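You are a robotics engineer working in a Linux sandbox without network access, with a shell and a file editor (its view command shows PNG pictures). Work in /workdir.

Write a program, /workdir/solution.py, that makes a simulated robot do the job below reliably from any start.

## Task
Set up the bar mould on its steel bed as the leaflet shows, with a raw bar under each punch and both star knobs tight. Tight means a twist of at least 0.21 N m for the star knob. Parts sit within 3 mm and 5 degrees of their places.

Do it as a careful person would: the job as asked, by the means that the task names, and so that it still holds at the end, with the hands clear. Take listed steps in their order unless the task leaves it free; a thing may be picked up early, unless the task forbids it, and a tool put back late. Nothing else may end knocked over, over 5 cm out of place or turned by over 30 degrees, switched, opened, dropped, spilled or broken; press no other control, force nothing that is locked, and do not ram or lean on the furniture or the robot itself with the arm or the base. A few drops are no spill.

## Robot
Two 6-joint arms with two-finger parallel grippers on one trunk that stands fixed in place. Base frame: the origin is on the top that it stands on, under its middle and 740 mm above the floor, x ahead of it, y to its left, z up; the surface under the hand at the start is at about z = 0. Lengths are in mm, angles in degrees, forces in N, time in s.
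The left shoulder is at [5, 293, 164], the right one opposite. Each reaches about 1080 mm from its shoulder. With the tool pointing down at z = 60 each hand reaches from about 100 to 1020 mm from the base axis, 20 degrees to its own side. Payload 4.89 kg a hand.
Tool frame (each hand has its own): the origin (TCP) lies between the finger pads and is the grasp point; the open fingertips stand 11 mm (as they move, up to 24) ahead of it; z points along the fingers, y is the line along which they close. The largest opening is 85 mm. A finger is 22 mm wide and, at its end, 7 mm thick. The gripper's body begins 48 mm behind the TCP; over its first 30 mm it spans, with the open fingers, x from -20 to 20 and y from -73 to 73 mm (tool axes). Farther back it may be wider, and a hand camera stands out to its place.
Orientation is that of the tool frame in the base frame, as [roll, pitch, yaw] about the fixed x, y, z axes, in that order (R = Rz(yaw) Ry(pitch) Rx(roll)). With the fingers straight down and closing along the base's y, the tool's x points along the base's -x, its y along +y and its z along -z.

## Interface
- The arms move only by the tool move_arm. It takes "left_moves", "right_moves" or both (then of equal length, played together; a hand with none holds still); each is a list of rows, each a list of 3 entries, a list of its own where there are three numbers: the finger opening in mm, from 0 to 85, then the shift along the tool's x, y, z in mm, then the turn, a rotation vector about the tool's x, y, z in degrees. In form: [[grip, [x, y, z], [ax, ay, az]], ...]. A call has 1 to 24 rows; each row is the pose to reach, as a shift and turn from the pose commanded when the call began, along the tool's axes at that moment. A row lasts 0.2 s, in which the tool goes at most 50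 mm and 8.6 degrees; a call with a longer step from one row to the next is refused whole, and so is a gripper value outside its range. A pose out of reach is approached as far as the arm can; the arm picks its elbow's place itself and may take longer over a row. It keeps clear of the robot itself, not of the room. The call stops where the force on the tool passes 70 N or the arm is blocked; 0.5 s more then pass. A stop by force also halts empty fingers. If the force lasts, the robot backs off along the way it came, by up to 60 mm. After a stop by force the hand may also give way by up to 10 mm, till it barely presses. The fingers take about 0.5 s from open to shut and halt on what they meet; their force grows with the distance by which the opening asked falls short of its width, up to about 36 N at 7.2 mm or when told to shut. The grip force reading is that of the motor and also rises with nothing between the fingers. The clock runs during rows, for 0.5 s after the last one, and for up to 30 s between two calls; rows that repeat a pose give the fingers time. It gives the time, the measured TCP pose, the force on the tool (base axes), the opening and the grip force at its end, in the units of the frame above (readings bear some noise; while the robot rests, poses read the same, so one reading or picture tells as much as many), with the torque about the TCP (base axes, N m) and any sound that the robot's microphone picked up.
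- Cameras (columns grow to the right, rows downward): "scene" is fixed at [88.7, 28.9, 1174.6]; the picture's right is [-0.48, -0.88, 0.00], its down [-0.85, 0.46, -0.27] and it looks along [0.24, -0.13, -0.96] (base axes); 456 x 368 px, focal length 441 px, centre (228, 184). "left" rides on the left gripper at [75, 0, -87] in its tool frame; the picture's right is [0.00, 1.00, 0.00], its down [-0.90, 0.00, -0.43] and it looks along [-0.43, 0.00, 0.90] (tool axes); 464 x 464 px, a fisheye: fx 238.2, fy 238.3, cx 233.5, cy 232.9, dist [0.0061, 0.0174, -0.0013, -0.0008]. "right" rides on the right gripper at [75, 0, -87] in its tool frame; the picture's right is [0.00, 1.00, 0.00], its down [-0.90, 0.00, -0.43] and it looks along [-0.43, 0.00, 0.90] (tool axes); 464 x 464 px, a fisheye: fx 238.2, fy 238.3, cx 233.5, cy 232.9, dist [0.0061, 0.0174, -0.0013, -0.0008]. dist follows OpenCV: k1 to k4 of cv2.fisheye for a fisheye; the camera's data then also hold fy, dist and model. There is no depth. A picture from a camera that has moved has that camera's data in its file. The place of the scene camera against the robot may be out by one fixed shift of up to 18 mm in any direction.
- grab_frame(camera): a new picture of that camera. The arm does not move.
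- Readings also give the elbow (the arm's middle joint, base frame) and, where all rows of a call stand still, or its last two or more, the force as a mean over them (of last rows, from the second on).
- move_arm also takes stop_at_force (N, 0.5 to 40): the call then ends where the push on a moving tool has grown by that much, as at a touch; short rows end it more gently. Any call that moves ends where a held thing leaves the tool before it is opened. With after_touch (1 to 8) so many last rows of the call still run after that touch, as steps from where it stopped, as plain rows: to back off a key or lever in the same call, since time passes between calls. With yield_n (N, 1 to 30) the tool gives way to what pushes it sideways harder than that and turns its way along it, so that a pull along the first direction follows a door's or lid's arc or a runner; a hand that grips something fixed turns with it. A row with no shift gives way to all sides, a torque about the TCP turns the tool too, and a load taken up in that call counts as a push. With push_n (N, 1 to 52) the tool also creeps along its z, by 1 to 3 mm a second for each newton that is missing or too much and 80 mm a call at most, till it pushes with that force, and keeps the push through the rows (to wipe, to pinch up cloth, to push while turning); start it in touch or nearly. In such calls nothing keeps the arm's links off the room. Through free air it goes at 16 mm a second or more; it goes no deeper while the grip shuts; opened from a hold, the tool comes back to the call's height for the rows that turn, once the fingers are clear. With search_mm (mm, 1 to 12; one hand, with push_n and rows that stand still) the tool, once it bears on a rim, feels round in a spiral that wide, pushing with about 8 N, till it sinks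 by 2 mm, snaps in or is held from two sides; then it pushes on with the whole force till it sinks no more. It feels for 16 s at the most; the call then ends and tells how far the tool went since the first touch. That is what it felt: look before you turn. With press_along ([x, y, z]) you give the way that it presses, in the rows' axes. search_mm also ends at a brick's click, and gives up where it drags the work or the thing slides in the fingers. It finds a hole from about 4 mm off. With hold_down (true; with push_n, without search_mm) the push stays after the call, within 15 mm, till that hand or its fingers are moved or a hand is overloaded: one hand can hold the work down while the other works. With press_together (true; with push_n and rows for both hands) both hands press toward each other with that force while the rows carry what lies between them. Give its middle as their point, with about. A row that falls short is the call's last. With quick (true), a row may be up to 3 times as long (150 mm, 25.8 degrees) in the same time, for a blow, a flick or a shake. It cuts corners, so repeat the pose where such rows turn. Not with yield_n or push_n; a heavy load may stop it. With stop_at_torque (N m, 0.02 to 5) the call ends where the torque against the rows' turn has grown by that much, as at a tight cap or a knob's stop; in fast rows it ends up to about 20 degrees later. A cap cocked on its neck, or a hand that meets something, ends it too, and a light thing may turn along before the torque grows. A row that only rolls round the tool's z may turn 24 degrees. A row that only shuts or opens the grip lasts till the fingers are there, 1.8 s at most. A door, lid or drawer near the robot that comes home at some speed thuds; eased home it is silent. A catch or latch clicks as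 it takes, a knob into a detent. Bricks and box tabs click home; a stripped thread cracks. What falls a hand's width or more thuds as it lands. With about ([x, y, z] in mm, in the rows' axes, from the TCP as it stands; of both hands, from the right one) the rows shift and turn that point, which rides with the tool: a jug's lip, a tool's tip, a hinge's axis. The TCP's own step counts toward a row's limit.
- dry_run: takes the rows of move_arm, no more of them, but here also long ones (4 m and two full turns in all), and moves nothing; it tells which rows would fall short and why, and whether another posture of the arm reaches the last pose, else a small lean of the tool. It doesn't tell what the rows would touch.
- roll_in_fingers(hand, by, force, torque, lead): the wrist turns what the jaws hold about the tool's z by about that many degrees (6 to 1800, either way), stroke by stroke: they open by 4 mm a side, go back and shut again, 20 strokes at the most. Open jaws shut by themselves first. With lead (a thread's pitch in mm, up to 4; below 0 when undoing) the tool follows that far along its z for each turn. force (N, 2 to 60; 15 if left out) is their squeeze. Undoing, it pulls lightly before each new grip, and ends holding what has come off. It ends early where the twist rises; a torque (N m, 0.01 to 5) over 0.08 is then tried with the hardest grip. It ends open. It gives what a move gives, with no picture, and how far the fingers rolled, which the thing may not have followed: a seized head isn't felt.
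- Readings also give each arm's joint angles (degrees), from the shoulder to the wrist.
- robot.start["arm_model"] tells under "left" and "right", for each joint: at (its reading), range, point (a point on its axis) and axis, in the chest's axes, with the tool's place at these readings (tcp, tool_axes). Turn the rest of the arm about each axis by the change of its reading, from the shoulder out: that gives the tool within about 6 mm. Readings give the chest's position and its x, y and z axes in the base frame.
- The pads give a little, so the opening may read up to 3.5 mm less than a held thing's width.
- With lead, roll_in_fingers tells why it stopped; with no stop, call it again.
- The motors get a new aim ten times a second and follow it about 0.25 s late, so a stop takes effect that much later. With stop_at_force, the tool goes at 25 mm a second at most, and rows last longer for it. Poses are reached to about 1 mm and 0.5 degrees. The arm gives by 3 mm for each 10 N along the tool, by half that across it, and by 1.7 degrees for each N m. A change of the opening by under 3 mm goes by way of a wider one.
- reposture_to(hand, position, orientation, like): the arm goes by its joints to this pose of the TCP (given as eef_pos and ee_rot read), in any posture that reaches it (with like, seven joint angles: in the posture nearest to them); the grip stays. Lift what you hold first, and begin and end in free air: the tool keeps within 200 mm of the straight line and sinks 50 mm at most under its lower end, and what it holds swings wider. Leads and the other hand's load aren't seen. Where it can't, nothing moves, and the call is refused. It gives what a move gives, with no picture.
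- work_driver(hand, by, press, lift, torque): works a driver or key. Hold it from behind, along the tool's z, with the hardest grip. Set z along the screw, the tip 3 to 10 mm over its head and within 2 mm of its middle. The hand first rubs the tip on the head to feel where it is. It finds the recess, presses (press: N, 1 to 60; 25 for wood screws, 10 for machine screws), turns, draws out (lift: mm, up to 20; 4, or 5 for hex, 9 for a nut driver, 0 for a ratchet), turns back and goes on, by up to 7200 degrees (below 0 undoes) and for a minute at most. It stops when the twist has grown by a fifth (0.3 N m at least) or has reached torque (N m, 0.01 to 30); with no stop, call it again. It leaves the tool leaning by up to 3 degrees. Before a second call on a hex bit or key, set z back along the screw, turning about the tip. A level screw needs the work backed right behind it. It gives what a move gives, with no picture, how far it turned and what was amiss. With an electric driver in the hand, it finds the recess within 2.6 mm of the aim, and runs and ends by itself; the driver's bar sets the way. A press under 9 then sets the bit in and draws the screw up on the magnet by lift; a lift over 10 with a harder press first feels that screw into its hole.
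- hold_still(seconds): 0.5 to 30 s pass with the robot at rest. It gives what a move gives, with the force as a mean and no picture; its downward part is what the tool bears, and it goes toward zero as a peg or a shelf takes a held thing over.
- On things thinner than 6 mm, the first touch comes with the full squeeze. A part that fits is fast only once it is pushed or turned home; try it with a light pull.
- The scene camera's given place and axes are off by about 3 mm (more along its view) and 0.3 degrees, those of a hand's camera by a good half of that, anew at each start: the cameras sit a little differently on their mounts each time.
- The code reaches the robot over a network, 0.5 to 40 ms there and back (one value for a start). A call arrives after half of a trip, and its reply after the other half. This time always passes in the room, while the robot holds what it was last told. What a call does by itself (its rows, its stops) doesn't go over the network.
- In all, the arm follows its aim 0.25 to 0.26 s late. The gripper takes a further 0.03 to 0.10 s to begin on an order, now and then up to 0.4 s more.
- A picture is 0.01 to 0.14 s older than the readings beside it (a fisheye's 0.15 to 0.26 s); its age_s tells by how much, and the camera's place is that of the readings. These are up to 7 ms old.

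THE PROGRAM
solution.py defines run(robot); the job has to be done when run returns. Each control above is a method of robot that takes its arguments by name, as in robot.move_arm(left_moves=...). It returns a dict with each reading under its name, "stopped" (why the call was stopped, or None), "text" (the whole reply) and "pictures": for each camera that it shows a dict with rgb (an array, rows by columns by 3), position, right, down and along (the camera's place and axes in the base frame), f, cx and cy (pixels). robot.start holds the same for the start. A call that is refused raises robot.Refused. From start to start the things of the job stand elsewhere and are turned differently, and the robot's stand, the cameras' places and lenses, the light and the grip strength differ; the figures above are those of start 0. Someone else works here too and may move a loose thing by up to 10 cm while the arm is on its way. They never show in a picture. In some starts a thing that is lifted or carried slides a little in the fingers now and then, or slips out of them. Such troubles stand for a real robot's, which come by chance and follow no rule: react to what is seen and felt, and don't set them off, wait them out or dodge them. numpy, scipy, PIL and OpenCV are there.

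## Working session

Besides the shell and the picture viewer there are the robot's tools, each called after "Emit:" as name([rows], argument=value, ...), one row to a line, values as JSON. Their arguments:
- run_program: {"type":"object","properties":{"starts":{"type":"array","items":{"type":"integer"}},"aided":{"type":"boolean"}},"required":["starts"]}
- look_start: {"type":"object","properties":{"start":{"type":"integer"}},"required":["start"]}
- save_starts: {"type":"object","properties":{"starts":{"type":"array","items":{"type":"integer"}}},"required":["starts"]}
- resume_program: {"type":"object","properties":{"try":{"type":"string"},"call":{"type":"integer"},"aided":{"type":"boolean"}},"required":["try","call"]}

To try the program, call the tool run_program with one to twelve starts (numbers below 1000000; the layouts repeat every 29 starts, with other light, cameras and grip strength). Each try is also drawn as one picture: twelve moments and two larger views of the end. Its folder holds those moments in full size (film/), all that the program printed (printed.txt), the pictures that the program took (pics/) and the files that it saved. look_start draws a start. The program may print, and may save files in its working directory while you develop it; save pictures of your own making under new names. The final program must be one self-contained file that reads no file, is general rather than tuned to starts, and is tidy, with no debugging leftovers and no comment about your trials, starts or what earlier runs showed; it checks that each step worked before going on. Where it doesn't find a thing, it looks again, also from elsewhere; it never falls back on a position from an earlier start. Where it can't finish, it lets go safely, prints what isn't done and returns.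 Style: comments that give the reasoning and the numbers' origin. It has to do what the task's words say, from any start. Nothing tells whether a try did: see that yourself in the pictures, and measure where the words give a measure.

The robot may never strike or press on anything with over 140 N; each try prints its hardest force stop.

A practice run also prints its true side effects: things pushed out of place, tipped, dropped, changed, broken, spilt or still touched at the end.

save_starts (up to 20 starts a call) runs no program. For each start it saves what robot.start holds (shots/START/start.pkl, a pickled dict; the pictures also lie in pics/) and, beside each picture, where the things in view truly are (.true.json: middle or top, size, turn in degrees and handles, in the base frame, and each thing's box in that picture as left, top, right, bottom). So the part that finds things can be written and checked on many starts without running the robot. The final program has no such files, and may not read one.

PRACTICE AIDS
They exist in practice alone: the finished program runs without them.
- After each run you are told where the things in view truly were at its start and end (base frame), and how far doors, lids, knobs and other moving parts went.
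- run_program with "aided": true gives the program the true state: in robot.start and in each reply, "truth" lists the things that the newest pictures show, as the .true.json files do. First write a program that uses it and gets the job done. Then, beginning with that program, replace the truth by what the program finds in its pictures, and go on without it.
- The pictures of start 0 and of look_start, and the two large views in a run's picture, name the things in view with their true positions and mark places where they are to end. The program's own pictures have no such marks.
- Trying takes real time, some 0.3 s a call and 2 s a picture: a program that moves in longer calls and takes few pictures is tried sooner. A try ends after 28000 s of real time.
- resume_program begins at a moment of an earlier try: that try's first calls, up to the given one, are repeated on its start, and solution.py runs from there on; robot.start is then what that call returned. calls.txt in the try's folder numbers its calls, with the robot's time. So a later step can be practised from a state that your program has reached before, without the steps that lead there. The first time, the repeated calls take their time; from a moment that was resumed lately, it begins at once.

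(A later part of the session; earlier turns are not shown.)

```bash
cd /workdir && cat src/b_vision.py
```

```text
# ------------------------------------------------------------------- seeing

class Camera:
    """A hand's fisheye camera: its lens, and its mount in the tool frame."""

    def __init__(self, picture, tool):
        self.focal = np.array([picture["f"], picture["fy"]])
        self.centre = np.array([picture["cx"], picture["cy"]])
        self.bend = np.r_[picture["dist"][::-1], 1.0]
        axes = np.column_stack([picture[key] for key in ("right", "down", "along")])
        given = Frame(np.array(picture["position"]), Rotation.from_matrix(axes).as_matrix())
        self.given_mount = self.mount = tool.inverse() @ given
        self.shape = picture["rgb"].shape[:2]
        flat = (np.dstack(np.indices(self.shape)[::-1]) - self.centre) / self.focal
        radius = np.linalg.norm(flat, axis=2, keepdims=True) + 1e-9
        angle = radius
        for _ in range(8):
            angle = radius / np.polyval(self.bend, angle ** 2)
        self.rays = np.dstack([flat / radius * np.sin(angle), np.cos(angle)]).astype(np.float32)
        self.lit = angle[..., 0] < 1.0    # the picture is black beyond 60 degrees

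    def project(self, points):
        """Pixels of points given in the tool frame."""
        seen = self.mount.inner(points)
        radius = np.linalg.norm(seen[..., :2], axis=-1, keepdims=True) + 1e-9
        angle = np.arctan2(radius, seen[..., 2:])
        return self.centre + self.focal * seen[..., :2] * angle * np.polyval(self.bend, angle ** 2) / radius

    def past_fingers(self, opening):
        """The pixels that the gripper itself leaves free."""
        gap, tip = opening / 2, fingertip(opening)
        pad = lattice((-11.5, 11.5), (gap - 0.3, gap + 14), (tip - 42, tip - 20, tip + 1))
        links = np.vstack([lattice((-20, 20), (gap + 1, gap + 16), [tip - 37]),
                           lattice((-15, 15), [gap + 37], [tip - 44]),
                           lattice((-20, 20), (6, 78), (-70, -100))])
        body = lattice((-20, 20, 60), (-40, 0, 40), (-100,)), lattice((-20, 20), (-40, 0, 40), (-47,))
        free = self.lit.astype(np.uint8)
        for solid in (pad, pad * [1, -1, 1], links, links * [1, -1, 1], np.vstack(body)):
            cv2.fillConvexPoly(free, cv2.convexHull(self.project(solid).round().astype(np.int32)), 0)
        return free > 0


def ramp(value, zero, one):
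    return np.clip((value - zero) / (one - zero), 0, 1)


def sample(image, pixels, mode=cv2.INTER_LINEAR):
    """The image at an array of pixels (rows by columns by 2); 0 outside it."""
    return cv2.remap(image, np.ascontiguousarray(pixels, np.float32), None, mode)


# Weights on (R, G, B), in table colours, that make a part stand out from what
# is around it. They sum to 0 where they can, so that shadows leave no edge.
# Of two sets the lesser counts: steel is bluer than the table, paler than a block.
CONTRAST = {"blue": [(-1, 0, 1)], "brass": [(1, 0, -1)], "wood": [(1, 0, -1)], "paste": [(1, -0.5, -0.5)],
            "red": [(1, -1, 0)], "steel": [(-1.5, 0, 2), (2.4, 0, -1)], "dark": [(-0.5, -0.3, 0)]}


class View:
    """One picture of a hand camera, with where the tool stood."""

    def __init__(self, rgb, camera, tool, opening, spheres, room):
        self.camera, self.tool, self.opening = camera, tool, opening
        self.spheres, self.room = spheres, room
        self.rgb = rgb.astype(np.float32) + 4    # keeps ratios calm in black
        self.likeness = cache(self.likeness)

    @property
    def eye(self):
        return self.tool @ self.camera.mount

    def project(self, points):
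        return self.camera.project(self.tool.inner(points))

    def at(self, image, points):
        """An image's values where these points of the room show in it."""
        return sample(image, self.project(points)[None])[0]

    @cached_property
    def clear(self):
        """1 at the pixels where the robot is not in the way, else 0."""
        free = self.camera.past_fingers(self.opening)
        for centre, radius in zip(self.eye.inner(self.spheres[:, :3]), self.spheres[:, 3]):
            tangent = np.sqrt(max(centre @ centre - radius ** 2, 1.0))
            free &= self.camera.rays @ centre.astype(np.float32) < tangent
        return free.astype(np.float32)

    def behind_leaflet(self, points):
        if self.room.sheet is None:
            return np.zeros(points.shape[:-1], bool)
        eye, far = self.room.sheet.inner(self.eye.origin), self.room.sheet.inner(points)
        across, up, _ = np.moveaxis(eye + (far - eye) * eye[2] / (eye[2] - far[..., 2:] + 1e-6), -1, 0)
        return (eye[2] * far[..., 2] < 0) & (abs(across) < SHEET_WIDTH / 2 + 6) & (up < SHEET_LENGTH + 10)

    @cached_property
    def balanced(self):
        """The picture in units of the table's colour: that takes out light and cast."""
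        rays = self.camera.rays[::3, ::3] @ self.eye.axes.T
        floor = self.eye.origin - rays * self.eye.origin[2] / np.minimum(rays[..., 2:], -0.01)
        free = self.clear[::3, ::3] > 0
        table = free & self.room.on_table(floor) & ~self.behind_leaflet(floor)
        pixels = self.rgb[::3, ::3][table if table.sum() > 100 else free]
        return self.rgb / np.median(pixels[pixels[:, 2] >= np.percentile(pixels[:, 2], 70)], axis=0)

    @cached_property
    def tones(self):
        logs = np.log(self.balanced)
        light, red, blue = logs[..., 1], logs[..., 0] - logs[..., 1], logs[..., 2] - logs[..., 1]
        return light, red, blue, np.degrees(np.arctan2(red, -blue)), np.hypot(red, blue)

    def likeness(self, colour):
        """How well each pixel fits a colour, from 0 to 1.

        The bounds lie between the materials' measured log ratios (R/G, B/G): wood
        (.16, -.2), paste (.37, -.3), brass (.2, -.5), steel and paper (-.05, .13)."""
        light, red, blue, hue, strength = self.tones
        grey = ramp(blue - red, 0.04, 0.11) * ramp(strength, 0.4, 0.3)
        return {
            "blue": lambda: ramp(blue - red, 0.45, 0.7),
            "red": lambda: ramp(red, 0.25, 0.4) * ramp(hue, 68, 80),
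            "brass": lambda: ramp(strength, 0.15, 0.3) * ramp(hue, 35, 29) * ramp(hue, -10, 0),
            "wood": lambda: ramp(strength, 0.09, 0.16) * ramp(hue, 26, 32) * ramp(hue, 60, 50)
            * ramp(strength - 0.25 * light, 0.58, 0.48),
            "paste": lambda: ramp(strength, 0.24, 0.36) * ramp(hue, 39, 45) * ramp(hue, 72, 62),
            "walnut": lambda: ramp(hue, 55, 65) * ramp(hue, 170, 150) * ramp(light, -0.3, -0.5)
            * ramp(strength, 0.45, 0.35),
            "dark": lambda: ramp(light - 2 * (blue - red), -0.35, -0.6) * ramp(strength, 0.4, 0.3)
            * ramp(red, 0.08, 0.02) * np.maximum(grey, ramp(light, -0.8, -1.1)),
            "steel": lambda: grey * ramp(light, -1.0, -0.7) * ramp(red, 0.04, 0.0),
            "table": lambda: ramp(strength, 0.065, 0.03) * ramp(light, -0.9, -0.7),
        }[colour]().astype(np.float32)

    def contrast(self, colour):
        return (self.balanced @ np.array(CONTRAST[colour], np.float32).T).min(axis=2)


def floor_grid(area, height, cell, spare=0):
    """Points on a level plane; the area is (x from, x to, y from, y to)."""
    x, y = np.mgrid[area[0]:area[1] + spare:cell, area[2]:area[3] + spare:cell]
    return np.dstack([x, y, np.full(x.shape, float(height))])


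def lay_flat(views, colour, area, height, cell):
    """The views' mean likeness to a colour, laid onto a level plane."""
    coarse = floor_grid(area, height, 4 * cell, 4 * cell)    # the geometry is smooth
    refine = np.dstack(np.indices(floor_grid(area, height, cell).shape[:2])[::-1]) / 4
    votes = weights = np.float32(0)
    for view in views:
        way = view.eye.origin - coarse
        distance = np.linalg.norm(way, axis=2)
        worth = (way[..., 2] / distance) ** 4 * 300 / distance * ~view.behind_leaflet(coarse)    # steep and near
        pixels = sample(view.project(coarse).astype(np.float32), refine)
        weight = sample(view.clear, pixels) * sample(worth.astype(np.float32), refine)
        votes, weights = votes + weight * sample(view.likeness(colour), pixels), weights + weight
    return votes / (weights + 0.004)


def find_leaflet(views):
    """The sheet's frame: origin mid of its lower edge, y up its slope.

    It is the patch of its width that is not table, with bare table in front of
    it and on both sides."""
    area, cell = (400, 860, -500, 500), 4
    bare = lay_flat(views, "table", area, 0, cell)
    deep, wide = int(0.4 * STAND_DEPTH / cell), int(SHEET_WIDTH / cell)
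    mask = np.zeros((deep + 3, wide + 6), np.float32)
    mask[:3] = 0.5 / mask[:3].size
    mask[3:, :3] = mask[3:, -3:] = 0.25 / mask[3:, :3].size
    mask[3:, 3:-3] = -1 / (deep * wide)
    score = cv2.filter2D(bare, -1, mask, anchor=(wide // 2 + 3, 3), borderType=cv2.BORDER_CONSTANT)
    if score.max() < 0.3:
        return None
    front = floor_grid(area, 0, cell)[np.unravel_index(score.argmax(), score.shape)]
    return level(*front, -90).nudged([0, -cell, 0, np.degrees(SHEET_LEAN), 0, 0])


def footprint(kind):
    """Sample points of a kind's top face, and of a band round it."""
    if kind is KNOB:
        ring = np.array([turn_z(angle)[:, 0] for angle in range(0, 360, 15)])
        return np.vstack([7 * ring, 13 * ring]), 21 * ring
    x, y = kind.length / 2, kind.width / 2
    face = lattice(spread(1.5 - x, x - 1.5, x / 12), np.linspace(1.5 - y, y - 1.5, 2 if y < 5 else 4), [0])
    if kind is BED:    # the mould covers its middle
        face = lattice(spread(3 - x, x - 3, x / 12), (3 - y, 20 - y, y - 20, y - 3), [0])
    beside = lattice(spread(-x, x, x / 12), (-y - 4, y + 4), [0])
    return face, np.vstack([beside, lattice((-x - 4, x + 4), np.linspace(1.5 - y, y - 1.5, 3 + int(y / 6)), [0])])


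def search(views, kind, height, area, least=0.45, cell=2.0):
    """Things of a kind with their tops at that height, the likeliest first.

    On the plane of the tops all views agree on a top face; their mean is matched
    with the kind's footprint at each place and turn."""
    chart = lay_flat(views, kind.colour, area, height, cell)
    points = floor_grid(area, height, cell)
    tried = (cv2.dilate(chart, np.ones((3, 3))) > least) & views[0].room.on_table(points)
    rim = int(np.hypot(kind.length, kind.width) / 2 / cell) + 6
    chart, centres, points = np.pad(chart, rim), np.flatnonzero(np.pad(tried, rim)), points[tried]
    yaws = [0] if kind is KNOB else np.arange(0, 180, 2)
    face, band = footprint(kind)

    def mean(samples, yaw):
        rows, columns, _ = np.rint(samples @ turn_z(yaw).T / cell).astype(int).T
        return chart.take(centres + (rows * chart.shape[1] + columns)[:, None]).mean(axis=0)

    scores = np.array([mean(face, yaw) - mean(band, yaw) for yaw in yaws])
    best, found = scores.max(axis=0), []
    while best.max(initial=0) > least and len(found) < kind.count + 4:
        at = best.argmax()
        found.append(Thing(kind, level(*points[at], yaws[scores[:, at].argmax()]), float(best[at])))
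        near = abs(found[-1].frame.inner(points))
        best[(near[:, 0] < 0.75 * kind.length) & (near[:, 1] < kind.width + 8)] = 0
    return found


def outline(kind, eye):
    """Points on a kind's silhouette seen from eye (in its own frame), with
    their outward directions and the number of the side that each is on."""
    points, normals, sides = [], [], []
    if kind is KNOB:
        for lobe, angle in product(range(5), np.arange(-40, 41, 10)):
            normal = turn_z(72 * lobe + angle)[:, 0]
            point = LOBE_AT * turn_z(72 * lobe)[:, 0] + LOBE_RADIUS * normal - 2 * UP
            if (eye - point) @ normal < 0.05 * eye[2]:
                points.append(point), normals.append(normal), sides.append(0)
        return np.array(points), np.array(normals), np.array(sides)
    halves = (kind.length / 2, kind.width / 2)
    for side in range(4):
        normal, along, _ = turn_z(90 * side).T
        out, half = halves[side % 2], halves[1 - side % 2]
        # Where a side's face shows, the silhouette is its lower edge; but steel
        # mirrors the table, so that only its top stands out.
        shows = eye @ normal > out and kind.colour != "steel"
        for place in spread(-half + min(2.5, half / 2), half - min(2.5, half / 2), min(3, half / 4)):
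            slotted = kind is BLOCK and side == 1 and min(abs(place - np.r_[DIVIDER_SLOTS, WALL_SLOTS])) < 7
            if not slotted:
                points.append(out * normal + place * along - shows * kind.height * UP)
                normals.append(normal), sides.append(side)
    return np.array(points), np.array(normals), np.array(sides)


@dataclass
class Edges:
    """Where a thing's outline points were found in a view."""
    view: View
    points: np.ndarray    # in the thing's frame
    sides: np.ndarray
    pixels: np.ndarray
    normals: np.ndarray    # in the picture
    sharp: np.ndarray      # whether there was an edge at all

    def misses(self, frame):
        return ((self.view.project(frame.outer(self.points)) - self.pixels) * self.normals).sum(axis=1)


def find_edges(view, kind, frame, reach):
    """Look up to reach pixels across the expected outline for the part's edge."""
    points, normals, sides = outline(kind, frame.inner(view.eye.origin))
    pixels = view.project(frame.outer(points))
    along = view.project(frame.outer(points + 0.5 * np.cross(UP, normals))) - pixels
    along /= np.linalg.norm(along, axis=1, keepdims=True)
    outward = along[:, ::-1] * [-1, 1]
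    steps = np.arange(-reach - 1, reach + 1.1, 0.25)
    lines = pixels[:, None] + steps[:, None] * outward[:, None]
    contrast = view.contrast(kind.colour)
    profile = np.mean([sample(contrast, lines + k * along[:, None], cv2.INTER_CUBIC) for k in (-1, 0, 1)], axis=0)
    free = sample(view.clear, lines) > 0.99
    fall = (profile[:, :-8] - profile[:, 8:]) * (free[:, :-8] & free[:, 8:])    # over two pixels
    steps = steps[4:-4]
    peak = np.clip((fall * (1 - 0.5 * (steps / reach) ** 2)).argmax(axis=1), 2, len(steps) - 3)
    around = peak[:, None] + np.arange(-2, 3)
    top = np.take_along_axis(fall, around, axis=1)
    curve = np.minimum(top[:, 0] - 2 * top[:, 2] + top[:, 4], -1e-6)
    offset = steps[peak] + 0.5 * np.clip((top[:, 0] - top[:, 4]) / (2 * curve), -1, 1)
    middle = free.shape[1] // 2
    keep = free[:, middle - 6:middle + 7].all(axis=1)
    if kind is BED:    # the end blocks stand on its edges and hide them
        keep &= sample(view.likeness("blue"), lines).max(axis=1) < 0.5
    return Edges(view, points[keep], sides[keep], (pixels + offset[:, None] * outward)[keep],
                 outward[keep], top[keep, 2] > 0.03)


def end_places(view, kind, frame):
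    """How far a long part's two ends show from where they should, along its x.

    An end is the first sharp change of colour on the way out along the middle
    line; that holds before any background."""
    steps, places = np.arange(-14, 14, 0.2), []
    for end in (1, -1):
        lines = frame.outer(lattice(end * (kind.length / 2 + steps), np.array([-1, 0, 1]) * min(kind.width / 6, 2), [0]))
        colours = view.at(view.balanced, lines).reshape(len(steps), 3, 3).mean(axis=1)
        pixel = len(steps) / dist(*view.project(lines[[1, -2]]))
        change = pixel * np.linalg.norm(gaussian_filter1d(colours, 0.7 * pixel, axis=0, order=1), axis=1)
        peaks, _ = find_peaks(change, height=max(0.04, 0.4 * change.max()))
        places.append(end * steps[peaks[0] if len(peaks) else -1])
    return np.array(places)


def lobe_turn(view, frame):
    """The knob's frame, turned so that its x points at a lobe."""
    angles = np.radians(np.arange(0, 360, 5))
    ring = np.column_stack([np.cos(angles), np.sin(angles), 0 * angles])
    dark = view.at(view.contrast("dark"), frame.outer(15.7 * ring - 3 * UP))
    return frame @ level(0, 0, 0, np.degrees(np.angle(dark @ np.exp(5j * angles))) / 5)


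def slot_side(view, frame):
    """The block's frame, turned so that its y points to the slotted side."""
    gaps = np.vstack([lattice(np.r_[DIVIDER_SLOTS, WALL_SLOTS], (6, 8, 10), [0]),
                      lattice((-PIN_Y - 1, 1 - PIN_Y, PIN_Y - 1, PIN_Y + 1), (-HOLE_BACK - 1, 1 - HOLE_BACK), [0])])
    both = [frame, frame @ level(0, 0, 0, 180)]
    return min(both, key=lambda side: view.at(view.contrast("blue"), side.outer(gaps)).mean())


def coverage(view, kind, frame):
    """How much of a part's top, where it is in view, has the part's colour."""
    line = lattice(spread(4 - kind.length / 2, kind.length / 2 - 4, 4), [0], [0])
    points = frame.outer(footprint(kind)[0] if kind is KNOB else line)
    clear = view.at(view.clear, points)
    return clear @ view.at(view.likeness(kind.colour), points) / (clear.sum() + 1)


ON_TABLE = (8, 8, 0.01, 0.01, 0.01, 8)    # how unsure a frame is: shifts, turns


def fit(views, kind, frame, doubt=ON_TABLE, reaches=(8, 4, 2)):
    """Refine a thing's frame from its edges. Gives the frame and, for each of
    its four sides, the share of points that fit (nan for a side out of view)."""
    change = np.zeros(6)
    for reach in reaches:
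        edges = [find_edges(view, kind, frame.nudged(change), reach) for view in views]

        def misses(change):
            moved = frame.nudged(change)
            return np.concatenate([e.misses(moved)[e.sharp] for e in edges] + [0.5 * change / doubt])

        change = least_squares(misses, change, loss="soft_l1", f_scale=0.3, x_scale=doubt).x
    frame = frame.nudged(change)
    good = np.concatenate([e.sharp & (abs(e.misses(frame)) < 1.3) for e in edges])
    sides = np.concatenate([e.sides for e in edges])
    return frame, np.array([good[sides == k].mean() if (sides == k).sum() > 1 else np.nan for k in range(4)])


def agreement(views, kind, frame):
    """How closely the views' edges lie on a thing's outline, from 0 to 1."""
    edges = [find_edges(view, kind, frame, 3) for view in views]
    hits = np.concatenate([e.sharp * np.exp(-2 * e.misses(frame) ** 2) for e in edges])
    return hits.sum() / (len(hits) + 5)


def lies(kind):
    """The ways a loose part can rest: its shape, and the height of its top.
    A raw bar is too round to tell by eye; the fingers will tell."""
    ways = [(kind, kind.height)]
    if kind in (DIVIDER, WALL):
        ways.append((kind, kind.height + RACK_FLOOR))
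    if kind not in (RAW, KNOB):
        ways.append((FALLEN[kind], kind.width))
    return ways


def find_parts(views, kind, area):
    """The parts of a kind that rest on the table or in the rack, the likeliest first."""
    hints = [hint for shape, top in lies(kind) for hint in search(views, shape, top, area, least=0.4)]
    found = []
    for hint in sorted(hints, key=lambda hint: -hint.score):
        x, y, _ = hint.frame.origin
        if all(dist((x, y), thing.frame.origin[:2]) > 25 for thing in found):
            near = sorted(views, key=lambda view: dist(view.eye.origin, hint.frame.origin))[:5]
            things = [Thing(shape, fit(near, shape, level(x, y, top, hint.frame.yaw), reaches=(5, 2))[0])
                      for shape, top in lies(kind)]
            for thing in things:
                thing.score = (hint.score + agreement(near, thing.kind, thing.frame)) / 2
            found.append(max(things, key=lambda thing: thing.score))
    return sorted(found, key=lambda thing: -thing.score)


def calibrate(views, bed):
    """Find the bed's frame and the cameras' true mounts together.

    A mount's error turns with the hand and the bed does not, so views from
    all sides tell them apart. The priors are the mounts' stated errors."""
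    cameras = list({id(view.camera): view.camera for view in views}.values())
    doubt = np.r_[ON_TABLE, np.tile([2, 2, 2, 0.2, 0.2, 0.2], len(cameras))]

    def apply(change):
        for camera, part in zip(cameras, change[6:].reshape(-1, 6)):
            camera.mount = camera.given_mount.nudged(part)
        return bed.nudged(change[:6])

    change = np.zeros(len(doubt))
    for reach in (8, 4, 2):
        edges = [find_edges(view, BED, apply(change), reach) for view in views]

        def misses(change):
            moved = apply(change)    # lower edges are left out: they blend into their shadow
            return np.concatenate([e.misses(moved)[e.sharp & (e.points[:, 2] == 0)] for e in edges]
                                  + [0.5 * change / doubt])

        change = least_squares(misses, change, loss="soft_l1", f_scale=0.3, x_scale=doubt).x
    return apply(change), np.median(abs(misses(change)))
```

```bash
cd /workdir && cat src/c_motion.py
```

```text
# ------------------------------------------------------------ the workplace

MARGIN = 15.0     # kept free round an arm and its load on their way
LOOSE_TOP = 40.0  # no loose part stands higher


def gripper_boxes(opening):
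    """The hand as boxes in the tool frame: (x from, to, |y| from, to, z from, to)."""
    gap, tip = opening / 2, fingertip(opening)
    return np.array([
        (-11, 11, -99, gap + 7, tip - 6, tip),               # fingertips
        (-11, 11, -99, gap + 13, tip - 40, tip - 6),         # fingers
        (-14, 14, -99, gap + 36, tip - 58, tip - 40),        # knuckles
        (-20, 20, -99, gap + 16, tip - 58, tip - 38),        # inner links
        (-20, 20, -99, min(gap + 55, 75), -100, tip - 58),   # outer links
        (-42, 42, -99, 42, -200, -70),                       # body
        (40, 100, -99, 20, -130, -72)])                      # camera


def part_box(kind):
    return np.array([(-kind.length / 2, kind.length / 2, -99, kind.width / 2, -kind.height, 0)])


def box_gap(points, boxes):
    """The least distance (up to 30) of any point from any box; below 0 inside one."""
    points = np.column_stack([points[:, 0], abs(points[:, 1]), points[:, 2]])
    low, high = boxes[:, ::2], boxes[:, 1::2]
    points = points[((points > low.min(axis=0) - 30) & (points < high.max(axis=0) + 30)).all(axis=1)]
    beyond = np.maximum(low - points[:, None], points[:, None] - high)
    return (np.linalg.norm(np.maximum(beyond, 0), axis=2) + np.minimum(beyond.max(axis=2), 0)).min(initial=30)


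@cache
def top_face(kind):
    points = lattice(spread(-kind.length / 2, kind.length / 2, 6), spread(-kind.width / 2, kind.width / 2, 6), [0])
    if kind is KNOB:
        points *= np.minimum(1, (LOBE_AT + LOBE_RADIUS) / (np.linalg.norm(points, axis=1, keepdims=True) + 1e-6))
    return points


@dataclass(eq=False)
class Seat:
    """A part's place in the mould: its frame, seen from the bed's."""
    kind: Kind
    frame: Frame
    travel: float        # how far it sinks after it meets pins, slots or studs
    drop: float = 0.0    # the last of that way, where the fingers can't follow
    filled: bool = False


def mould_seats():
    """The seats in the leaflet's order. Plates go in from the middle outward,
    so that the fingers have a neighbour on one side only."""
    plate, bar = WALL.height, RAW.height
    punch = bar + PUNCH.height
    clamp = punch + CLAMP.height
    pin, stud = PIN_TOP - BED.height, STUD_TOP - BED.height
    return ([Seat(BLOCK, level(s * (PIN_X - HOLE_BACK), 0, BLOCK.height, s * 90), pin) for s in (1, -1)]
            + [Seat(DIVIDER, level(0, y, plate), plate) for y in DIVIDER_SLOTS]
            + [Seat(WALL, level(0, y, plate), plate) for y in WALL_SLOTS]
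            + [Seat(RAW, level(0, y, bar), plate, plate - bar + RAW.bite + 1) for y in CHANNELS]
            + [Seat(PUNCH, level(0, y, punch), plate - bar, PUNCH.bite + 1.5) for y in CHANNELS]
            + [Seat(CLAMP, level(0, 0, clamp, 90), stud - punch)]
            + [Seat(KNOB, level(0, s * STUD_Y, clamp + KNOB.height), stud - clamp) for s in (1, -1)])


STUD_POINTS = lattice((-4, 4), (-STUD_Y - 4, 4 - STUD_Y, STUD_Y - 4, STUD_Y + 4), spread(0, STUD_TOP - BED.height, 5))
MAST_POINTS = np.vstack([lattice(spread(0, 66, 11), (-25, -8, 8, 25), (90, 113)),    # its bracket and its foot
                         *(lattice([50], [0], spread(0, 90, 15)) @ turn_z(angle) for angle in range(0, 360, 15))])
SHEET_POINTS = lattice(spread(-SHEET_WIDTH / 2 - 6, SHEET_WIDTH / 2 + 6, 12), spread(0, SHEET_LENGTH + 6, 12), [4])


class Room:
    """What is known of the table and the things on it."""

    def __init__(self):
        self.sheet = self.bed = None
        self.things = []     # the rack and the parts that are not fitted yet
        self.seats = mould_seats()

    @property
    def area(self):
        """The table's top; the leaflet stands in the middle of its far edge."""
        if self.sheet is None:
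            return -60, 480, -480, 480
        x, y, _ = self.sheet.origin
        return -60, x + STAND_DEPTH - 10, y - TABLE_WIDTH / 2 + 30, y + TABLE_WIDTH / 2 - 30

    def on_table(self, points):
        x, y = points[..., 0], points[..., 1]
        near, far, right, left = self.area
        inside = (x > near) & (x < far - 15) & (y > right + 25) & (y < left - 25)
        if self.sheet is None:
            return inside
        return inside & ((x < self.sheet.origin[0] - 8) | (abs(y - self.sheet.origin[1]) > SHEET_WIDTH / 2 + 8))

    def empty_seats(self, kind):
        return [seat for seat in self.seats if seat.kind is kind and not seat.filled]

    def obstacles(self, but=None):
        """Points on everything that a hand coming from above could meet."""
        things = [thing for thing in self.things if thing is not but] + [Thing(BED, self.bed)]
        things += [Thing(seat.kind, self.bed @ seat.frame) for seat in self.seats if seat.filled]
        return np.vstack([*(thing.frame.outer(top_face(thing.kind)) for thing in things),
                          self.bed.outer(STUD_POINTS), self.sheet.outer(SHEET_POINTS), MAST_POINTS])

    def arm_gap(self, posture):
        """How far an arm stays from the walls behind and left of the table, the
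        leaflet, the mast and its own foot. The robot guards the last two itself,
        so their allowances only foretell what dry_run will accept."""
        if not posture.in_range:
            return -np.inf
        _, far, _, left = self.area
        spheres = np.vstack([posture.middle, posture.lower])
        walls = (np.array([far + 10, left + 25]) - spheres[:, :2] - spheres[:, 3:]).min()
        links = spheres[spheres[:, 3] > 35]    # the gripper has its own, finer model
        leaflet = (cdist(links[:, :3], self.sheet.outer(SHEET_POINTS[::2])) - links[:, 3:]).min()
        return min(walls, leaflet + 5, sphere_gap(links, MAST) + 25, sphere_gap(posture.lower, posture.upper) - 15)


# ------------------------------------------------------------------- moving

class Setback(Exception):
    """A step did not work; it may be tried again after a fresh look."""


FINGERS_DOWN = Frame(np.zeros(3), np.diag([1.0, -1.0, -1.0]))


def downward(x, y, z, heading, pitch=0.0, roll=0.0):
    """A pose (place, roll, pitch, yaw) with the fingers down. The heading is
    that of the tool's x, the side on which its camera stands."""
    return np.array([x, y, z, 180.0 + roll, pitch, heading])


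def pose_frame(pose):
    return Frame(np.array(pose[:3], float), Rotation.from_euler("xyz", pose[3:], degrees=True).as_matrix())


def at_least(pose, z):
    return np.r_[pose[:2], max(z, pose[2]), pose[3:]]


def shifted(pose, shift):
    return np.r_[pose[:3] + shift, pose[3:]]


def leg_length(start, end):
    """A way's length; a degree counts as the 2 mm that it swings a held bar's end."""
    return max(dist(start[:3], end[:3]), 2 * np.abs(end[3:] - start[3:]).max())


class Hand:
    """One arm. Rows count from the commanded pose, which is kept in aim."""

    def __init__(self, name, robot, readings, room):
        self.name, self.side, self.other = name, SIDE[name], None
        self.robot, self.readings, self.room = robot, readings, room
        self.aim = downward(0, 0, 0, 180)
        self.aim, self.aim_samples, self.grip = self.pose, 1, OPEN
        self.load = None    # the Thing in the fingers, its frame seen from the tool
        self.camera = Camera(robot.start["pictures"][name], self.tool)
        # It waits high on its own side; or over the middle, which swings its
        # shoulder back, so that the other hand can work at this arm's foot.
        self.parks = [downward(430, 300 * self.side, 520, 180), downward(150, 10 * self.side, 650, 180)]

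    def reading(self, key):
        return np.array(self.readings[f"{self.name}_{key}"], float)

    @property
    def pose(self):
        angles = self.aim[3:] + wrap(self.reading("ee_rot") - self.aim[3:])
        return np.r_[self.reading("eef_pos"), angles]

    @property
    def tool(self):
        return pose_frame(self.pose)

    @property
    def width(self):
        return min(float(self.reading("width")), OPEN)

    @property
    def posture(self):
        return Posture(self.side, self.tool)

    @property
    def holds(self):
        """Whether the opening is that of the load; the pads give up to 3.5 mm."""
        width = self.load.kind.width
        return max(width - 3.5, width / 2) < self.width < width + 2.5

    def pose_of(self, tool):
        """A tool frame as a pose, with the heading that the wrist can reach."""
        roll, pitch, _ = Rotation.from_matrix(tool.axes).as_euler("xyz", degrees=True)
        posture = Posture(self.side, tool)
        return np.r_[tool.origin, roll % 360, pitch, posture.neutral + posture.twist]

    def look(self):
        rgb = self.robot.grab_frame(camera=self.name)["pictures"][self.name]["rgb"]
        robot = np.vstack([MAST, self.posture.upper, self.other.posture.spheres])
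        return View(rgb, self.camera, self.tool, self.width, robot, self.room)

    # ---- rows

    def rows(self, poses):
        start, rows, turn = pose_frame(self.aim).inverse(), [], np.zeros(3)
        for pose in poses:
            step = start @ pose_frame(pose)
            short = Rotation.from_matrix(step.axes).as_rotvec(degrees=True)
            long = short * (1 - 360 / max(np.linalg.norm(short), 1e-6))    # past half a turn
            turn = min(short, long, key=lambda way: np.linalg.norm(way - turn))
            rows.append([float(self.grip), step.origin.tolist(), turn.tolist()])
        return {self.name + "_moves": rows}

    def can_follow(self, poses):
        halves = [half for pair in zip([self.aim, *poses], poses) for half in (np.mean(pair, axis=0), pair[1])]
        return "would fall short" not in self.robot.dry_run(**self.rows(halves))["text"]

    def note(self, reply, aim=None):
        """Take in a reply. Without an aim the call chose its own end."""
        self.readings.update(reply)
        if aim is not None:
            self.aim = np.array(aim, float)
        if aim is None or reply["stopped"] or np.abs(self.pose - self.aim).max() > 12:
            self.aim, self.aim_samples = self.pose, 0
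        return reply

    def play(self, poses, **options):
        """One call of move_arm; gives the reason if it was stopped."""
        reply = self.robot.move_arm(**self.rows(poses), **options)
        self.note(reply, None if "push_n" in options else poses[-1])
        if self.load and not self.holds:
            raise Setback(f"the {self.load.kind.name} slipped out of the fingers")
        return reply["stopped"]

    def go(self, *waypoints, pace=30.0):
        """Through free air, easing in and out; pace is the mean step of a row."""
        for goal in waypoints:
            legs = 2
            while legs > 1:
                way = goal - self.aim
                count = int(max(np.linalg.norm(way[:3]) / pace, np.abs(way[3:]).sum() / 5.5)) + 1
                legs = -(-count // 22)
                shares = np.linspace(0, 1, -(-count // legs) + 1)[1:]
                poses = [self.aim + way / legs * s * s * (3 - 2 * s) for s in shares]
                stop = self.play(poses + poses[-1:])
                miss = self.pose - poses[-1]
                if stop and not self.load and "left the tool" in stop:
                    legs = 2    # late news of a loss that is known: go on
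                elif stop or np.abs(miss).max() > 5:
                    self.aim = self.pose
                    raise Setback(f"the {self.name} arm was held up ({stop or 'out of reach'})")
                else:    # the arm ends about 0.4 mm off at random: the mean of many ends is its aim
                    self.aim_samples += 1
                    self.aim = self.aim + miss / min(self.aim_samples, 10)

    def line_up(self, goal):
        """Go to a pose and take out a sideways miss; the arm ignores less than 0.5 mm."""
        self.go(goal, pace=8)
        for _ in range(3):
            miss = self.pose - goal
            if np.hypot(*miss[:2]) < 0.6 and abs(miss[5]) < 0.3:
                break
            self.go(self.aim - 0.8 * miss * [1, 1, 0, 0, 0, 1])

    def feel(self, shift, force, step=3.0):
        """Creep by a shift; tells whether a touch of that force stopped it."""
        count = int(min(np.linalg.norm(shift) / step + 1, 24))
        return bool(self.play(np.linspace(self.aim, shifted(self.aim, shift), count + 1)[1:], stop_at_force=force))

    def rise(self, height):
        self.go(shifted(self.aim, height * UP), pace=15)

        if opening != self.grip:
            self.grip = opening
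            self.play([self.aim] * 3)

    def let_go(self):
        """Open just enough, for there are neighbours close by."""
        opening, self.load = self.load.kind.width + 6, None
        self.set_grip(opening)

    # ---- finding a way

    def gap(self, pose, obstacles, other):
        """The room left round the arm, its hand and its load in a pose."""
        tool = pose_frame(pose)
        posture = Posture(self.side, tool)
        gap = min(self.room.arm_gap(posture), sphere_gap(posture.spheres, other.spheres),
                  box_gap(tool.inner(obstacles), gripper_boxes(self.width)))
        if self.load:
            held, box = tool @ self.load.frame, part_box(self.load.kind)
            spine = as_spheres((*held.outer(lattice(box[0, :2], [0], [box[0, 4] / 2])), 15))
            gap = min(gap, box_gap(held.inner(obstacles), box),
                      sphere_gap(spine, np.vstack([posture.upper, other.spheres])) + 10)
        return gap

    def route(self, goal, then=()):
        """The shortest of some simple ways to a pose that keeps clear of everything."""
        start, obstacles, other = self.aim, self.room.obstacles(), self.other.posture
        at_start, at_goal = (self.gap(pose, obstacles, other) for pose in (start, goal))
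        if at_goal < 1:
            return None
        needed, top = min(MARGIN, at_start - 2, 0.8 * at_goal), max(start[2], goal[2])
        ways = [[goal]] + [[at_least(start, z), at_least(goal, z), goal] for z in (top, top + 25, top + 60)]
        for x, y, z in product((220, 330, 440), range(-300, 301, 100), (115, 160, 340)):
            for headings in ([(start[5] + goal[5]) / 2], [start[5], goal[5]]):
                stops = [downward(x, y, z, heading) for heading in headings]
                ways += [[*stops, goal], [at_least(start, z), *stops, at_least(goal, z), goal]]
        ways = [[b for a, b in zip([start, *way], way) if leg_length(a, b) > 0.1] or [goal] for way in ways]
        refusals = 0
        for way in sorted(ways, key=lambda way: sum(map(leg_length, [start, *way], way)) + 100 * len(way)):
            poses = np.vstack([np.linspace(a, b, int(leg_length(a, b) / 12) + 2) for a, b in zip([start, *way], way)])
            scattered = (pose for first in (4, 0, 2, 6, 1, 3, 5, 7) for pose in poses[first::8])    # fails sooner
            if all(self.gap(pose, obstacles, other) > needed for pose in scattered):
                if self.can_follow([*way, *then]):
                    return way
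                refusals += 1
                if refusals == 3 or (then and self.can_follow(way)):
                    break
        return None

    def travel(self, goal):
        if leg_length(self.aim, goal) > 3:
            way = self.route(goal)
            if way is None:
                log("   no way", self.aim, goal, [self.gap(p, self.room.obstacles(), self.other.posture) for p in (self.aim, goal)])
                raise Setback(f"there is no free way for the {self.name} arm")
            self.go(*way)

    def make_room(self, *poses):
        """Park the other arm clear of this one in those poses; tells whether it could."""
        other = self.other
        for park in other.parks:
            parked = Posture(other.side, pose_frame(park)).spheres
            if all(sphere_gap(Posture(self.side, pose_frame(pose)).spheres, parked) > MARGIN for pose in poses):
                if leg_length(other.aim, park) > 10:
                    if other.route(park) is None:
                        self.travel(self.parks[0])
                    other.travel(park)
                return True
        return False
```

```bash
cd /workdir && cat src/d_job.py
```

```text
# ----------------------------------------------------------- choosing grips

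HOVER = 75.0    # from here the hand's camera has a whole part in view


@dataclass
class Grip:
    """One way to take hold of a thing."""
    hand: Hand
    thing: Thing
    hold: Frame    # the tool, seen from the part
    opening: float
    cost: float

    def pose(self, above=0.0):
        return self.hand.pose_of(self.thing.frame @ self.hold.raised(above))


def seatings(hand, hold, seat, obstacles):
    """The tool frames, seen from the bed, that bring a part so held into its seat,
    each after its cost. All parts but the blocks fit more than one way round."""
    kind, bed = seat.kind, hand.room.bed
    if kind is KNOB and hold.axes[2, 2] > -0.995:
        return    # it has to turn about the tool's z
    for spin in {KNOB: range(0, 360, 30), BLOCK: [0]}.get(kind, (0, 180)):
        tool = seat.frame @ level(0, 0, 0, spin) @ hold
        lowest = (bed @ tool).raised(seat.drop)
        gap = box_gap(lowest.inner(obstacles), gripper_boxes(kind.width + 6))
        posture = Posture(hand.side, lowest)
        if gap > 0.1 and all(hand.room.arm_gap(p) > MARGIN for p in (posture, Posture(hand.side, lowest.raised(60)))):
            yield 4 / max(gap, 1) + abs(posture.twist) / (60 if kind is KNOB else 200), tool


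def grips(hands, thing, seat, tilts, depths=(1.0,)):
    """The ways to grip a thing with room for the fingers and the arm."""
    kind, room = thing.kind, hands[0].room
    obstacles = room.obstacles(but=thing)
    # Off the middle a part may pivot, but its near end must show well to the camera;
    # a fallen one is taken near an end, which leaves the middle to the other hand.
    best_offset = -15 if kind is seat.kind else -60
    offsets = [d for d in range(-75, 76, 15) if abs(d) < kind.length / 2 - 3]
    for heading, offset, tilt, depth in product(range(0, 360, 36 if kind is KNOB else 180), offsets, tilts, depths):
        tips = [offset, 0, 11 * np.sin(np.radians(abs(tilt))) - depth * kind.bite]
        hold = level(0, 0, 0, heading).nudged([*tips, 0, tilt, 0]) @ FINGERS_DOWN.raised(fingertip(kind.width))
        tool, hover = thing.frame @ hold, thing.frame @ hold.raised(HOVER)
        gap, play = max((min(box_gap(tool.inner(obstacles), gripper_boxes(kind.width + 2 * play)), play), play)
                        for play in (6, 4, 3, 2, 1.5))
        opening = kind.width + 2 * play
        above = min(box_gap((thing.frame @ hold.raised(z)).inner(obstacles), gripper_boxes(opening))
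                    for z in (HOVER / 2, HOVER))
        if gap < 0.3 or above < 3:
            continue
        for hand in hands:
            if min(room.arm_gap(Posture(hand.side, frame)) for frame in (tool, hover)) < MARGIN:
                continue
            pose = hand.pose_of(tool)
            cost = (abs(offset - best_offset) / 15 + abs(tilt) / 8 + 10 * (1 - depth) + 8 / gap + 20 / above
                    + max(0, -hand.side * pose[1]) / 60)
            if kind is seat.kind:    # a hold that doesn't suit the seat means putting the part down again
                cost += min((effort + abs(hand.pose_of(room.bed @ put)[5] - pose[5]) / 120
                             for effort, put in seatings(hand, hold, seat, obstacles)), default=40)
            yield Grip(hand, thing, hold, opening, cost)


def by_cost(candidates):
    return sorted(candidates, key=lambda grip: grip.cost)


# ------------------------------------------------------------------ the job

TIGHT = 0.21     # the task's twist for a knob
PITCH = 1.25     # of an M8 thread


class Job:
    def __init__(self, robot):
        self.robot, self.room, readings = robot, Room(), dict(robot.start)
        self.hands = [Hand(name, robot, readings, self.room) for name in SIDE]
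        self.hands[0].other, self.hands[1].other = self.hands[::-1]

    # ---- finding things

    def sweep(self, hand):
        """Views of the hand's half of the table, all from above the leaflet's top.
        The arm's links stay within the width of its foot, and so off any wall."""
        views = []
        for x, y, z, pitch in ((570, 290, 310, 0), (480, 80, 310, 0), (290, 120, 270, -30), (370, 300, 300, -20)):
            hand.go(downward(x, y * hand.side, z, 180, pitch))
            views.append(hand.look())
        hand.go(hand.parks[0])
        return views

    def circle_bed(self, hand):
        """Views of the whole bed from its four sides."""
        poses = [hand.pose_of(self.room.bed @ level(0, 0, 140, yaw) @ level(-40, 0, 0) @ FINGERS_DOWN)
                 for yaw in range(0, 360, 90)]
        views = []
        hand.make_room(*poses)
        for pose in sorted(poses, key=lambda pose: -hand.side * pose[5]):
            if way := hand.route(pose):
                hand.go(*way)
                views.append(hand.look())
        return views

    def first_survey(self):
        room = self.room
        for hand in sorted(self.hands, key=lambda hand: -hand.side * hand.aim[1]):
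            hand.go(hand.parks[0])
        views = [view for hand in self.hands for view in self.sweep(hand)]
        room.sheet = find_leaflet(views)
        beds = search(views, BED, BED.height, room.area, cell=3)
        if room.sheet is None or not beds:
            raise Setback("the bed or the leaflet was not seen")
        room.bed = beds[0].frame
        close = [view for hand in self.hands[::-1] for view in self.circle_bed(hand)]
        room.bed, scatter = calibrate(views + close, room.bed)
        log("bed", room.bed.origin, room.bed.yaw, scatter, "sheet", room.sheet.origin)
        self.take_stock(views)

    def survey(self):
        for hand in sorted(self.hands, key=lambda hand: hand.aim[2]):
            hand.travel(hand.parks[0])
            hand.set_grip(OPEN)
        self.take_stock([view for hand in self.hands for view in self.sweep(hand)])

    def take_stock(self, views):
        room = self.room
        room.things = search(views, RACK, RACK.height, room.area, least=0.3)[:1]
        for kind in PARTS:
            if not room.empty_seats(kind):
                continue
            kept = [thing for thing in find_parts(views, kind, room.area)
                    if (abs(room.bed.inner(thing.frame.origin)[:2]) > (BED.length / 2, BED.width / 2)).any()]
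            log("stock", kind.name, [(*t.frame.origin.astype(int).tolist(), round(t.frame.yaw), round(float(t.score), 2)) for t in kept])
            room.things += kept[:len(room.empty_seats(kind))]

    def sight(self, hand, thing, doubt=ON_TABLE):
        """Measure a thing's frame afresh, from where the hand is."""
        view, kind = hand.look(), thing.kind
        frame, good = fit([view], kind, lobe_turn(view, thing.frame) if kind is KNOB else thing.frame, doubt, (12, 4, 2))
        if kind is KNOB:
            frame, good = fit([view], kind, lobe_turn(view, frame), doubt)
        log("  sight", kind.name, frame.origin, frame.yaw, good, "moved", thing.frame.inner(frame.origin), coverage(view, kind, frame))
        if kind is not KNOB:    # its ends are short and may be ragged, so they get more leeway
            log("  ends", end_places(view, kind, frame))
            good[::2] = np.where(np.isnan(good[::2]), np.nan, abs(end_places(view, kind, frame)) < 4)
        if not np.nanmax([*good[::2], 0]) > 0.5 or np.nanmean(good) < 0.6:
            raise Setback(f"the {kind.name} is not where it was seen")
        thing.frame = slot_side(view, frame) if kind is BLOCK else frame

    def track_bed(self, view):
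        """Follow the bed, which fitting a part can shift; tells whether it is still there."""
        frame, good = fit([view], BED, self.room.bed, (1, 1, 0.01, 0.01, 0.01, 1), (6, 3, 2))
        log("  bed", self.room.bed.inner(frame.origin), frame.yaw - self.room.bed.yaw, good)
        found = np.nanmean([*good[1::2], 0.5]) > 0.55 and np.nanmax([*good[::2], 0]) > 0.4
        if found:
            self.room.bed = level(*frame.origin[:2], BED.height, frame.yaw)
        return found

    def find_bed(self, hand):
        """Find the bed again after it was moved."""
        log("  BED MOVED")
        hand.go(at_least(hand.aim, 150))
        hand.make_room(downward(380, 0, 280, 180))
        hand.travel(downward(380, 0, 280, 180))
        beds = search([hand.look()], BED, BED.height, self.room.area, least=0.3, cell=3)
        if not beds:
            raise Setback("the bed was not seen")
        x, y, z = beds[0].frame.origin
        self.room.bed = level(x, y, z, self.room.bed.yaw + wrap(beds[0].frame.yaw - self.room.bed.yaw, 180))
        self.room.bed, _ = fit(self.circle_bed(hand), BED, self.room.bed)

    # ---- taking and giving

    def approach(self, things, seat, near=None):
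        """Bring a hand over one of the things, ready for the best grip that it can reach."""
        def change(grip):
            return 3 * (grip.hand is not near.hand) + leg_length(grip.pose(HOVER), near.hand.aim) / 100 if near else 0

        candidates = []
        for tilts, depths, limit in (([0], [1], 15), ((-15, 15, -30, 30), [1], 30), ((0, -20, 20, -40), (0.7, 0.4), np.inf)):
            candidates += [replace(grip, cost=grip.cost + change(grip))
                           for thing in things for grip in grips(self.hands, thing, seat, tilts, depths)]
            for grip in by_cost(grip for grip in candidates if grip.cost < limit)[:25]:
                hand, hover = grip.hand, grip.pose(HOVER)
                grip.cost = np.inf
                if hand.make_room(hover, grip.pose()):
                    hand.set_grip(grip.opening)
                    if way := hand.route(hover, then=[grip.pose()]):
                        if near and change(grip) < 0.6:
                            return grip, True
                        hand.go(*way)
                        return grip, False
        raise Setback(f"no {seat.kind.name} was found within reach")

    def take(self, seat):
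        """Pick up a part for this seat; gives the hand that holds it."""
        things = [thing for thing in self.room.things if thing.kind.name == seat.kind.name]
        grip, ready = self.approach([thing for thing in things if thing.kind is not seat.kind] or things, seat)
        for _ in range(4):    # the close look can show that another grip is needed
            self.sight(grip.hand, grip.thing)
            grip, ready = self.approach([grip.thing], seat, near=grip)
            if ready:
                self.close_on(grip)
                self.room.things.remove(grip.thing)
                grip.hand.go(shifted(grip.hand.aim, HOVER * UP), pace=12)
                return grip.hand
        raise Setback(f"no steady grip was found on the {seat.kind.name}")

    def close_on(self, grip):
        hand, thing, kind = grip.hand, grip.thing, grip.thing.kind
        log("  grip", hand.name, grip.hold.origin, grip.pose(), grip.opening, hand.readings["clock"])
        clear = kind.bite + 4 + max(LOOSE_TOP - thing.frame.origin[2], 0)
        hand.line_up(grip.pose(clear))
        if hand.feel(grip.pose()[:3] - grip.pose(clear)[:3], 7, step=5) and dist(hand.pose[:3], grip.pose()[:3]) > 2.5:
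            raise Setback(f"the fingers met something beside the {kind.name}")
        hand.set_grip(kind.width - 4.5 if kind.name == RAW.name else 0.0)    # paste gets half the squeeze
        log("  closed", hand.width, hand.reading("grip_force"), hand.pose - grip.pose())
        # The pads centre the part and turn it their way; along them it stays where it lay.
        place = thing.frame.inner(hand.tool.origin)
        place -= grip.hold.axes[:, 1] * (grip.hold.axes[:, 1] @ place)
        if kind is RAW and hand.width < RAW.height + 1.5:
            kind, place = FALLEN[RAW], place - (RAW.width - RAW.height) * UP
        load = hand.load = Thing(kind, Frame(place, grip.hold.axes).inverse())
        load.ends = self.ends_in_hand(hand, hand.look())
        log("  held", load.ends)
        if not hand.holds or abs(load.ends[0]) > 4:
            hand.load = None
            raise Setback(f"the fingers missed the {kind.name}")

    def ends_in_hand(self, hand, view):
        """How the held part's ends show: first the one under the camera."""
        if hand.load.kind is KNOB:
            return np.zeros(2)
        ends = end_places(view, hand.load.kind, view.tool @ hand.load.frame)
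        return ends if hand.load.frame.axes[0, 0] > 0 else -ends[::-1]

    def hand_over(self, giver, seat):
        """Right a part that lay on its side: the hands meet at a right angle."""
        taker, kind = giver.other, seat.kind
        pose = downward(400, 0, 260, 180, roll=45 * giver.side)
        giver.make_room(pose)
        giver.travel(pose)
        middle = giver.tool @ giver.load.frame @ level(0, 0, -kind.width / 2)
        top = max((middle.nudged([0, 0, 0, roll, 0, 0]) for roll in (-90, 90)), key=lambda frame: frame.axes[2, 2])
        thing = Thing(kind, top @ level(0, 0, kind.height / 2))
        for _ in range(2):
            for grip in by_cost(grips([taker], thing, seat, [0])):
                taker.set_grip(grip.opening)
                if abs(grip.pose()[0] - pose[0]) > 44 and (way := taker.route(grip.pose(HOVER), then=[grip.pose()])):
                    break
            else:
                raise Setback(f"the {taker.name} hand can't take the {kind.name} over")
            taker.go(*way)
            self.sight(taker, thing, (8, 4, 0.01, 0.01, 0.01, 8))
        self.close_on(grip)
        giver.let_go()
        giver.go(shifted(giver.aim, -HOVER * giver.tool.axes[:, 2]), pace=12)
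        return taker

    def put_down(self, hand):
        """Stand what the hand holds on the nearest free patch of the table."""
        room, kind = self.room, hand.load.kind
        obstacles = room.obstacles()
        spots = [level(x, y, kind.height, yaw) for x, y, yaw in
                 product(range(180, 661, 30), range(-360, 361, 30), range(0, 360, 90))]
        poses = [hand.pose_of(spot @ hand.load.frame.inverse()) for spot in spots if room.on_table(spot.origin)
                 and not (abs(spot.inner(obstacles)[:, :2]) < (kind.length / 2 + 20, kind.width / 2 + 35)).all(axis=1).any()]
        poses = [pose for pose in poses if all(
            room.arm_gap(Posture(hand.side, pose_frame(p))) > 2 * MARGIN for p in (pose, downward(*pose[:2], 110, 180)))]
        for pose in sorted(poses, key=lambda pose: leg_length(hand.aim, pose))[:12]:
            above = shifted(pose, (LOOSE_TOP + 15) * UP)
            if hand.make_room(pose, above) and (way := hand.route(above, then=[pose])):
                hand.go(*way)
                hand.feel(-(LOOSE_TOP + 18) * UP, 6, step=4)
                log("  put down", pose, hand.pose - pose)
                if hand.pose[2] < pose[2] + 10:
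                    room.things.append(Thing(kind, hand.tool @ hand.load.frame))
                    hand.let_go()
                hand.rise(HOVER)
                if not hand.load:
                    return
        raise Setback(f"there is no free place for the {kind.name}")

    # ---- fitting

    def insert(self, hand, seat):
        """Bring the held part into its seat as far as the fingers can go."""
        kind, room = seat.kind, self.room
        ways = [(cost + abs(hand.pose_of(room.bed @ tool)[5] - hand.aim[5]) / 120, tool)
                for cost, tool in seatings(hand, hand.load.frame.inverse().raised(1), seat, room.obstacles())]
        if not ways:
            raise Setback(f"the {kind.name} needs another grip")
        tool = min(ways, key=lambda way: way[0])[1].raised(-1)
        for _ in range(3):
            above = hand.pose_of(room.bed @ tool.raised(seat.travel + 18))
            hand.make_room(above, hand.aim)
            hand.travel(above)
            if self.track_bed(view := hand.look()):
                break
            self.find_bed(hand)
        slide = self.ends_in_hand(hand, view) - hand.load.ends
        log("  slide", slide, hand.width)
        if abs(slide[0]) > 1.3:
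            raise Setback(f"the {kind.name} slid in the fingers")
        for aside in ((0, 0), (0, 0), (1, 0), (-1, 0), (0, 0.8), (0, -0.8), (2, 0), (-2, 0)):
            home = hand.pose_of(room.bed @ level(*aside, 0) @ tool)
            hand.line_up(shifted(home, (seat.travel + 5) * UP))
            log("  lined", hand.pose - home)
            if self.sink(hand, seat, home[2]):
                return home
        raise Setback(f"the {kind.name} did not go in")

    def sink(self, hand, seat, home_z):
        """Lower the held part, harder only once it has entered; tells whether it got down."""
        goal = home_z + seat.drop
        for force in (7, 12, 12):
            hand.feel((goal - hand.aim[2] - (0 if seat.drop else 2)) * UP, force, step=2.5)
            log("  insert", hand.pose[2] - goal, bool(hand.readings["stopped"]))
            if hand.pose[2] < goal + 1.7 or seat.kind is KNOB:
                return True
            if hand.pose[2] > home_z + seat.travel - 6:
                break
        return False

    def tighten(self, hand, home):
        hand.load = None
        for _ in range(6):
            reply = hand.note(self.robot.roll_in_fingers(hand=hand.name, by=1800, lead=PITCH, torque=0.35))
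            log("  roll", hand.pose - home, reply["stopped"], hand.width, hand.reading("moment"))
            if reply["stopped"] or "twist" in reply["text"]:
                break
        hand.grip = hand.width

    def fingertips_at(self, hand, frame):
        """The pose that puts the shut fingers on a frame's origin, along its x."""
        poses = [hand.pose_of(frame @ level(0, 0, fingertip(0), yaw) @ FINGERS_DOWN) for yaw in (0, 180)]
        return min(poses, key=lambda pose: abs(pose[5] - hand.aim[5]) + 360 * (abs(Posture(hand.side, pose_frame(pose)).twist) > 155))

    def height_at(self, hand, seat, end):
        """Feel with shut fingers how far one end of a part stands too high. Over
        a raw bar the thin fingertips reach only 4 mm into the channel."""
        top = self.room.bed @ seat.frame.raised(max(WALL.height - 4 - seat.frame.origin[2], 0))
        pose = self.fingertips_at(hand, top @ level(55 * end, 0, 0))
        hand.set_grip(0.0)
        hand.travel(shifted(pose, 28 * UP))
        hand.feel(-(28 if seat.kind is RAW else 32) * UP, 7, step=4)
        height = hand.pose[2] - pose[2]
        hand.go(shifted(pose, 28 * UP))
        log("  probe", height)
        return height

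    def nudge(self, hand, seat, end):
        """Ease in an end that hangs on the mould's rim: centre it between the
        fingers, then push it off the end block."""
        kind, bed = seat.kind, self.room.bed
        pinch = self.fingertips_at(hand, bed @ seat.frame @ level(60 * end, 0, seat.drop - kind.bite))
        hand.travel(shifted(pinch, 25 * UP))
        hand.set_grip(kind.width + 12)
        hand.feel(-25 * UP, 5)
        hand.set_grip(kind.width - 3)
        hand.set_grip(kind.width + 6)
        hand.rise(25)
        hand.set_grip(0.0)
        push = self.fingertips_at(hand, bed @ level(end * (kind.length / 2 + 35), seat.frame.origin[1], WALL.height + 2.5))
        hand.travel(shifted(push, 45 * UP))
        hand.feel(-45 * UP, 5, step=5)
        hand.feel(-end * 23.5 * bed.axes[:, 0], 4)    # half a finger's width short of the end's place
        hand.go(shifted(hand.aim, 4 * end * bed.axes[:, 0]))
        hand.rise(45)

    def press_home(self, hand, seat):
        """Make sure that a part which fell the last of its way is down at both ends."""
        for end in (-1, 1):
            for tries_left in (2, 1, 0):
                if abs(self.height_at(hand, seat, end)) < 2.2:
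                    break
                if not tries_left:
                    raise Setback(f"the {seat.kind.name} did not sink into its channel")
                self.nudge(hand, seat, end)

    def shows(self, hand, seat):
        """Look from above whether a seat has its part."""
        frame = self.room.bed @ seat.frame
        hand.travel(downward(*(frame.origin - 20 * turn_z(hand.aim[5])[:, 0])[:2], 165, hand.aim[5]))
        hand.set_grip(OPEN)
        self.track_bed(view := hand.look())
        share = coverage(view, seat.kind, self.room.bed @ seat.frame)
        log("  shows", share)
        return share > 0.3

    def fill(self, seat):
        hand = self.take(seat)
        if hand.load.kind is not seat.kind:
            hand = self.hand_over(hand, seat)
        home = self.insert(hand, seat)
        if seat.kind is KNOB:
            self.tighten(hand, home)
        else:
            hand.let_go()
        hand.rise(seat.kind.bite + 20)
        if seat.drop:
            self.press_home(hand, seat)
        if not self.shows(hand, seat):
            raise Setback(f"the {seat.kind.name} is not in its place")
        seat.filled = True

    def free_hands(self):
        for hand in self.hands:
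            if hand.load and not hand.holds:
                hand.load = None
            if not hand.load and hand.width > hand.grip + 1.5:
                hand.set_grip(hand.width + 6)
            if hand.aim[2] < 140:
                hand.go(at_least(hand.aim, min(hand.aim[2] + 50, 140)), pace=12)
        for hand in self.hands:
            if hand.load:
                self.put_down(hand)


def run(robot):
    job = Job(robot)
    job.first_survey()
    for seat in job.room.seats:
        for _ in range(4):
            try:
                log("SEAT", seat.kind.name, job.hands[0].readings["clock"], round(time.time() - T0), round(time.process_time()))
                job.fill(seat)
                break
            except Setback as setback:
                log("SETBACK", setback)
                job.free_hands()
                job.survey()
        else:
            return
    for hand in job.hands:
        hand.travel(hand.parks[0])
```

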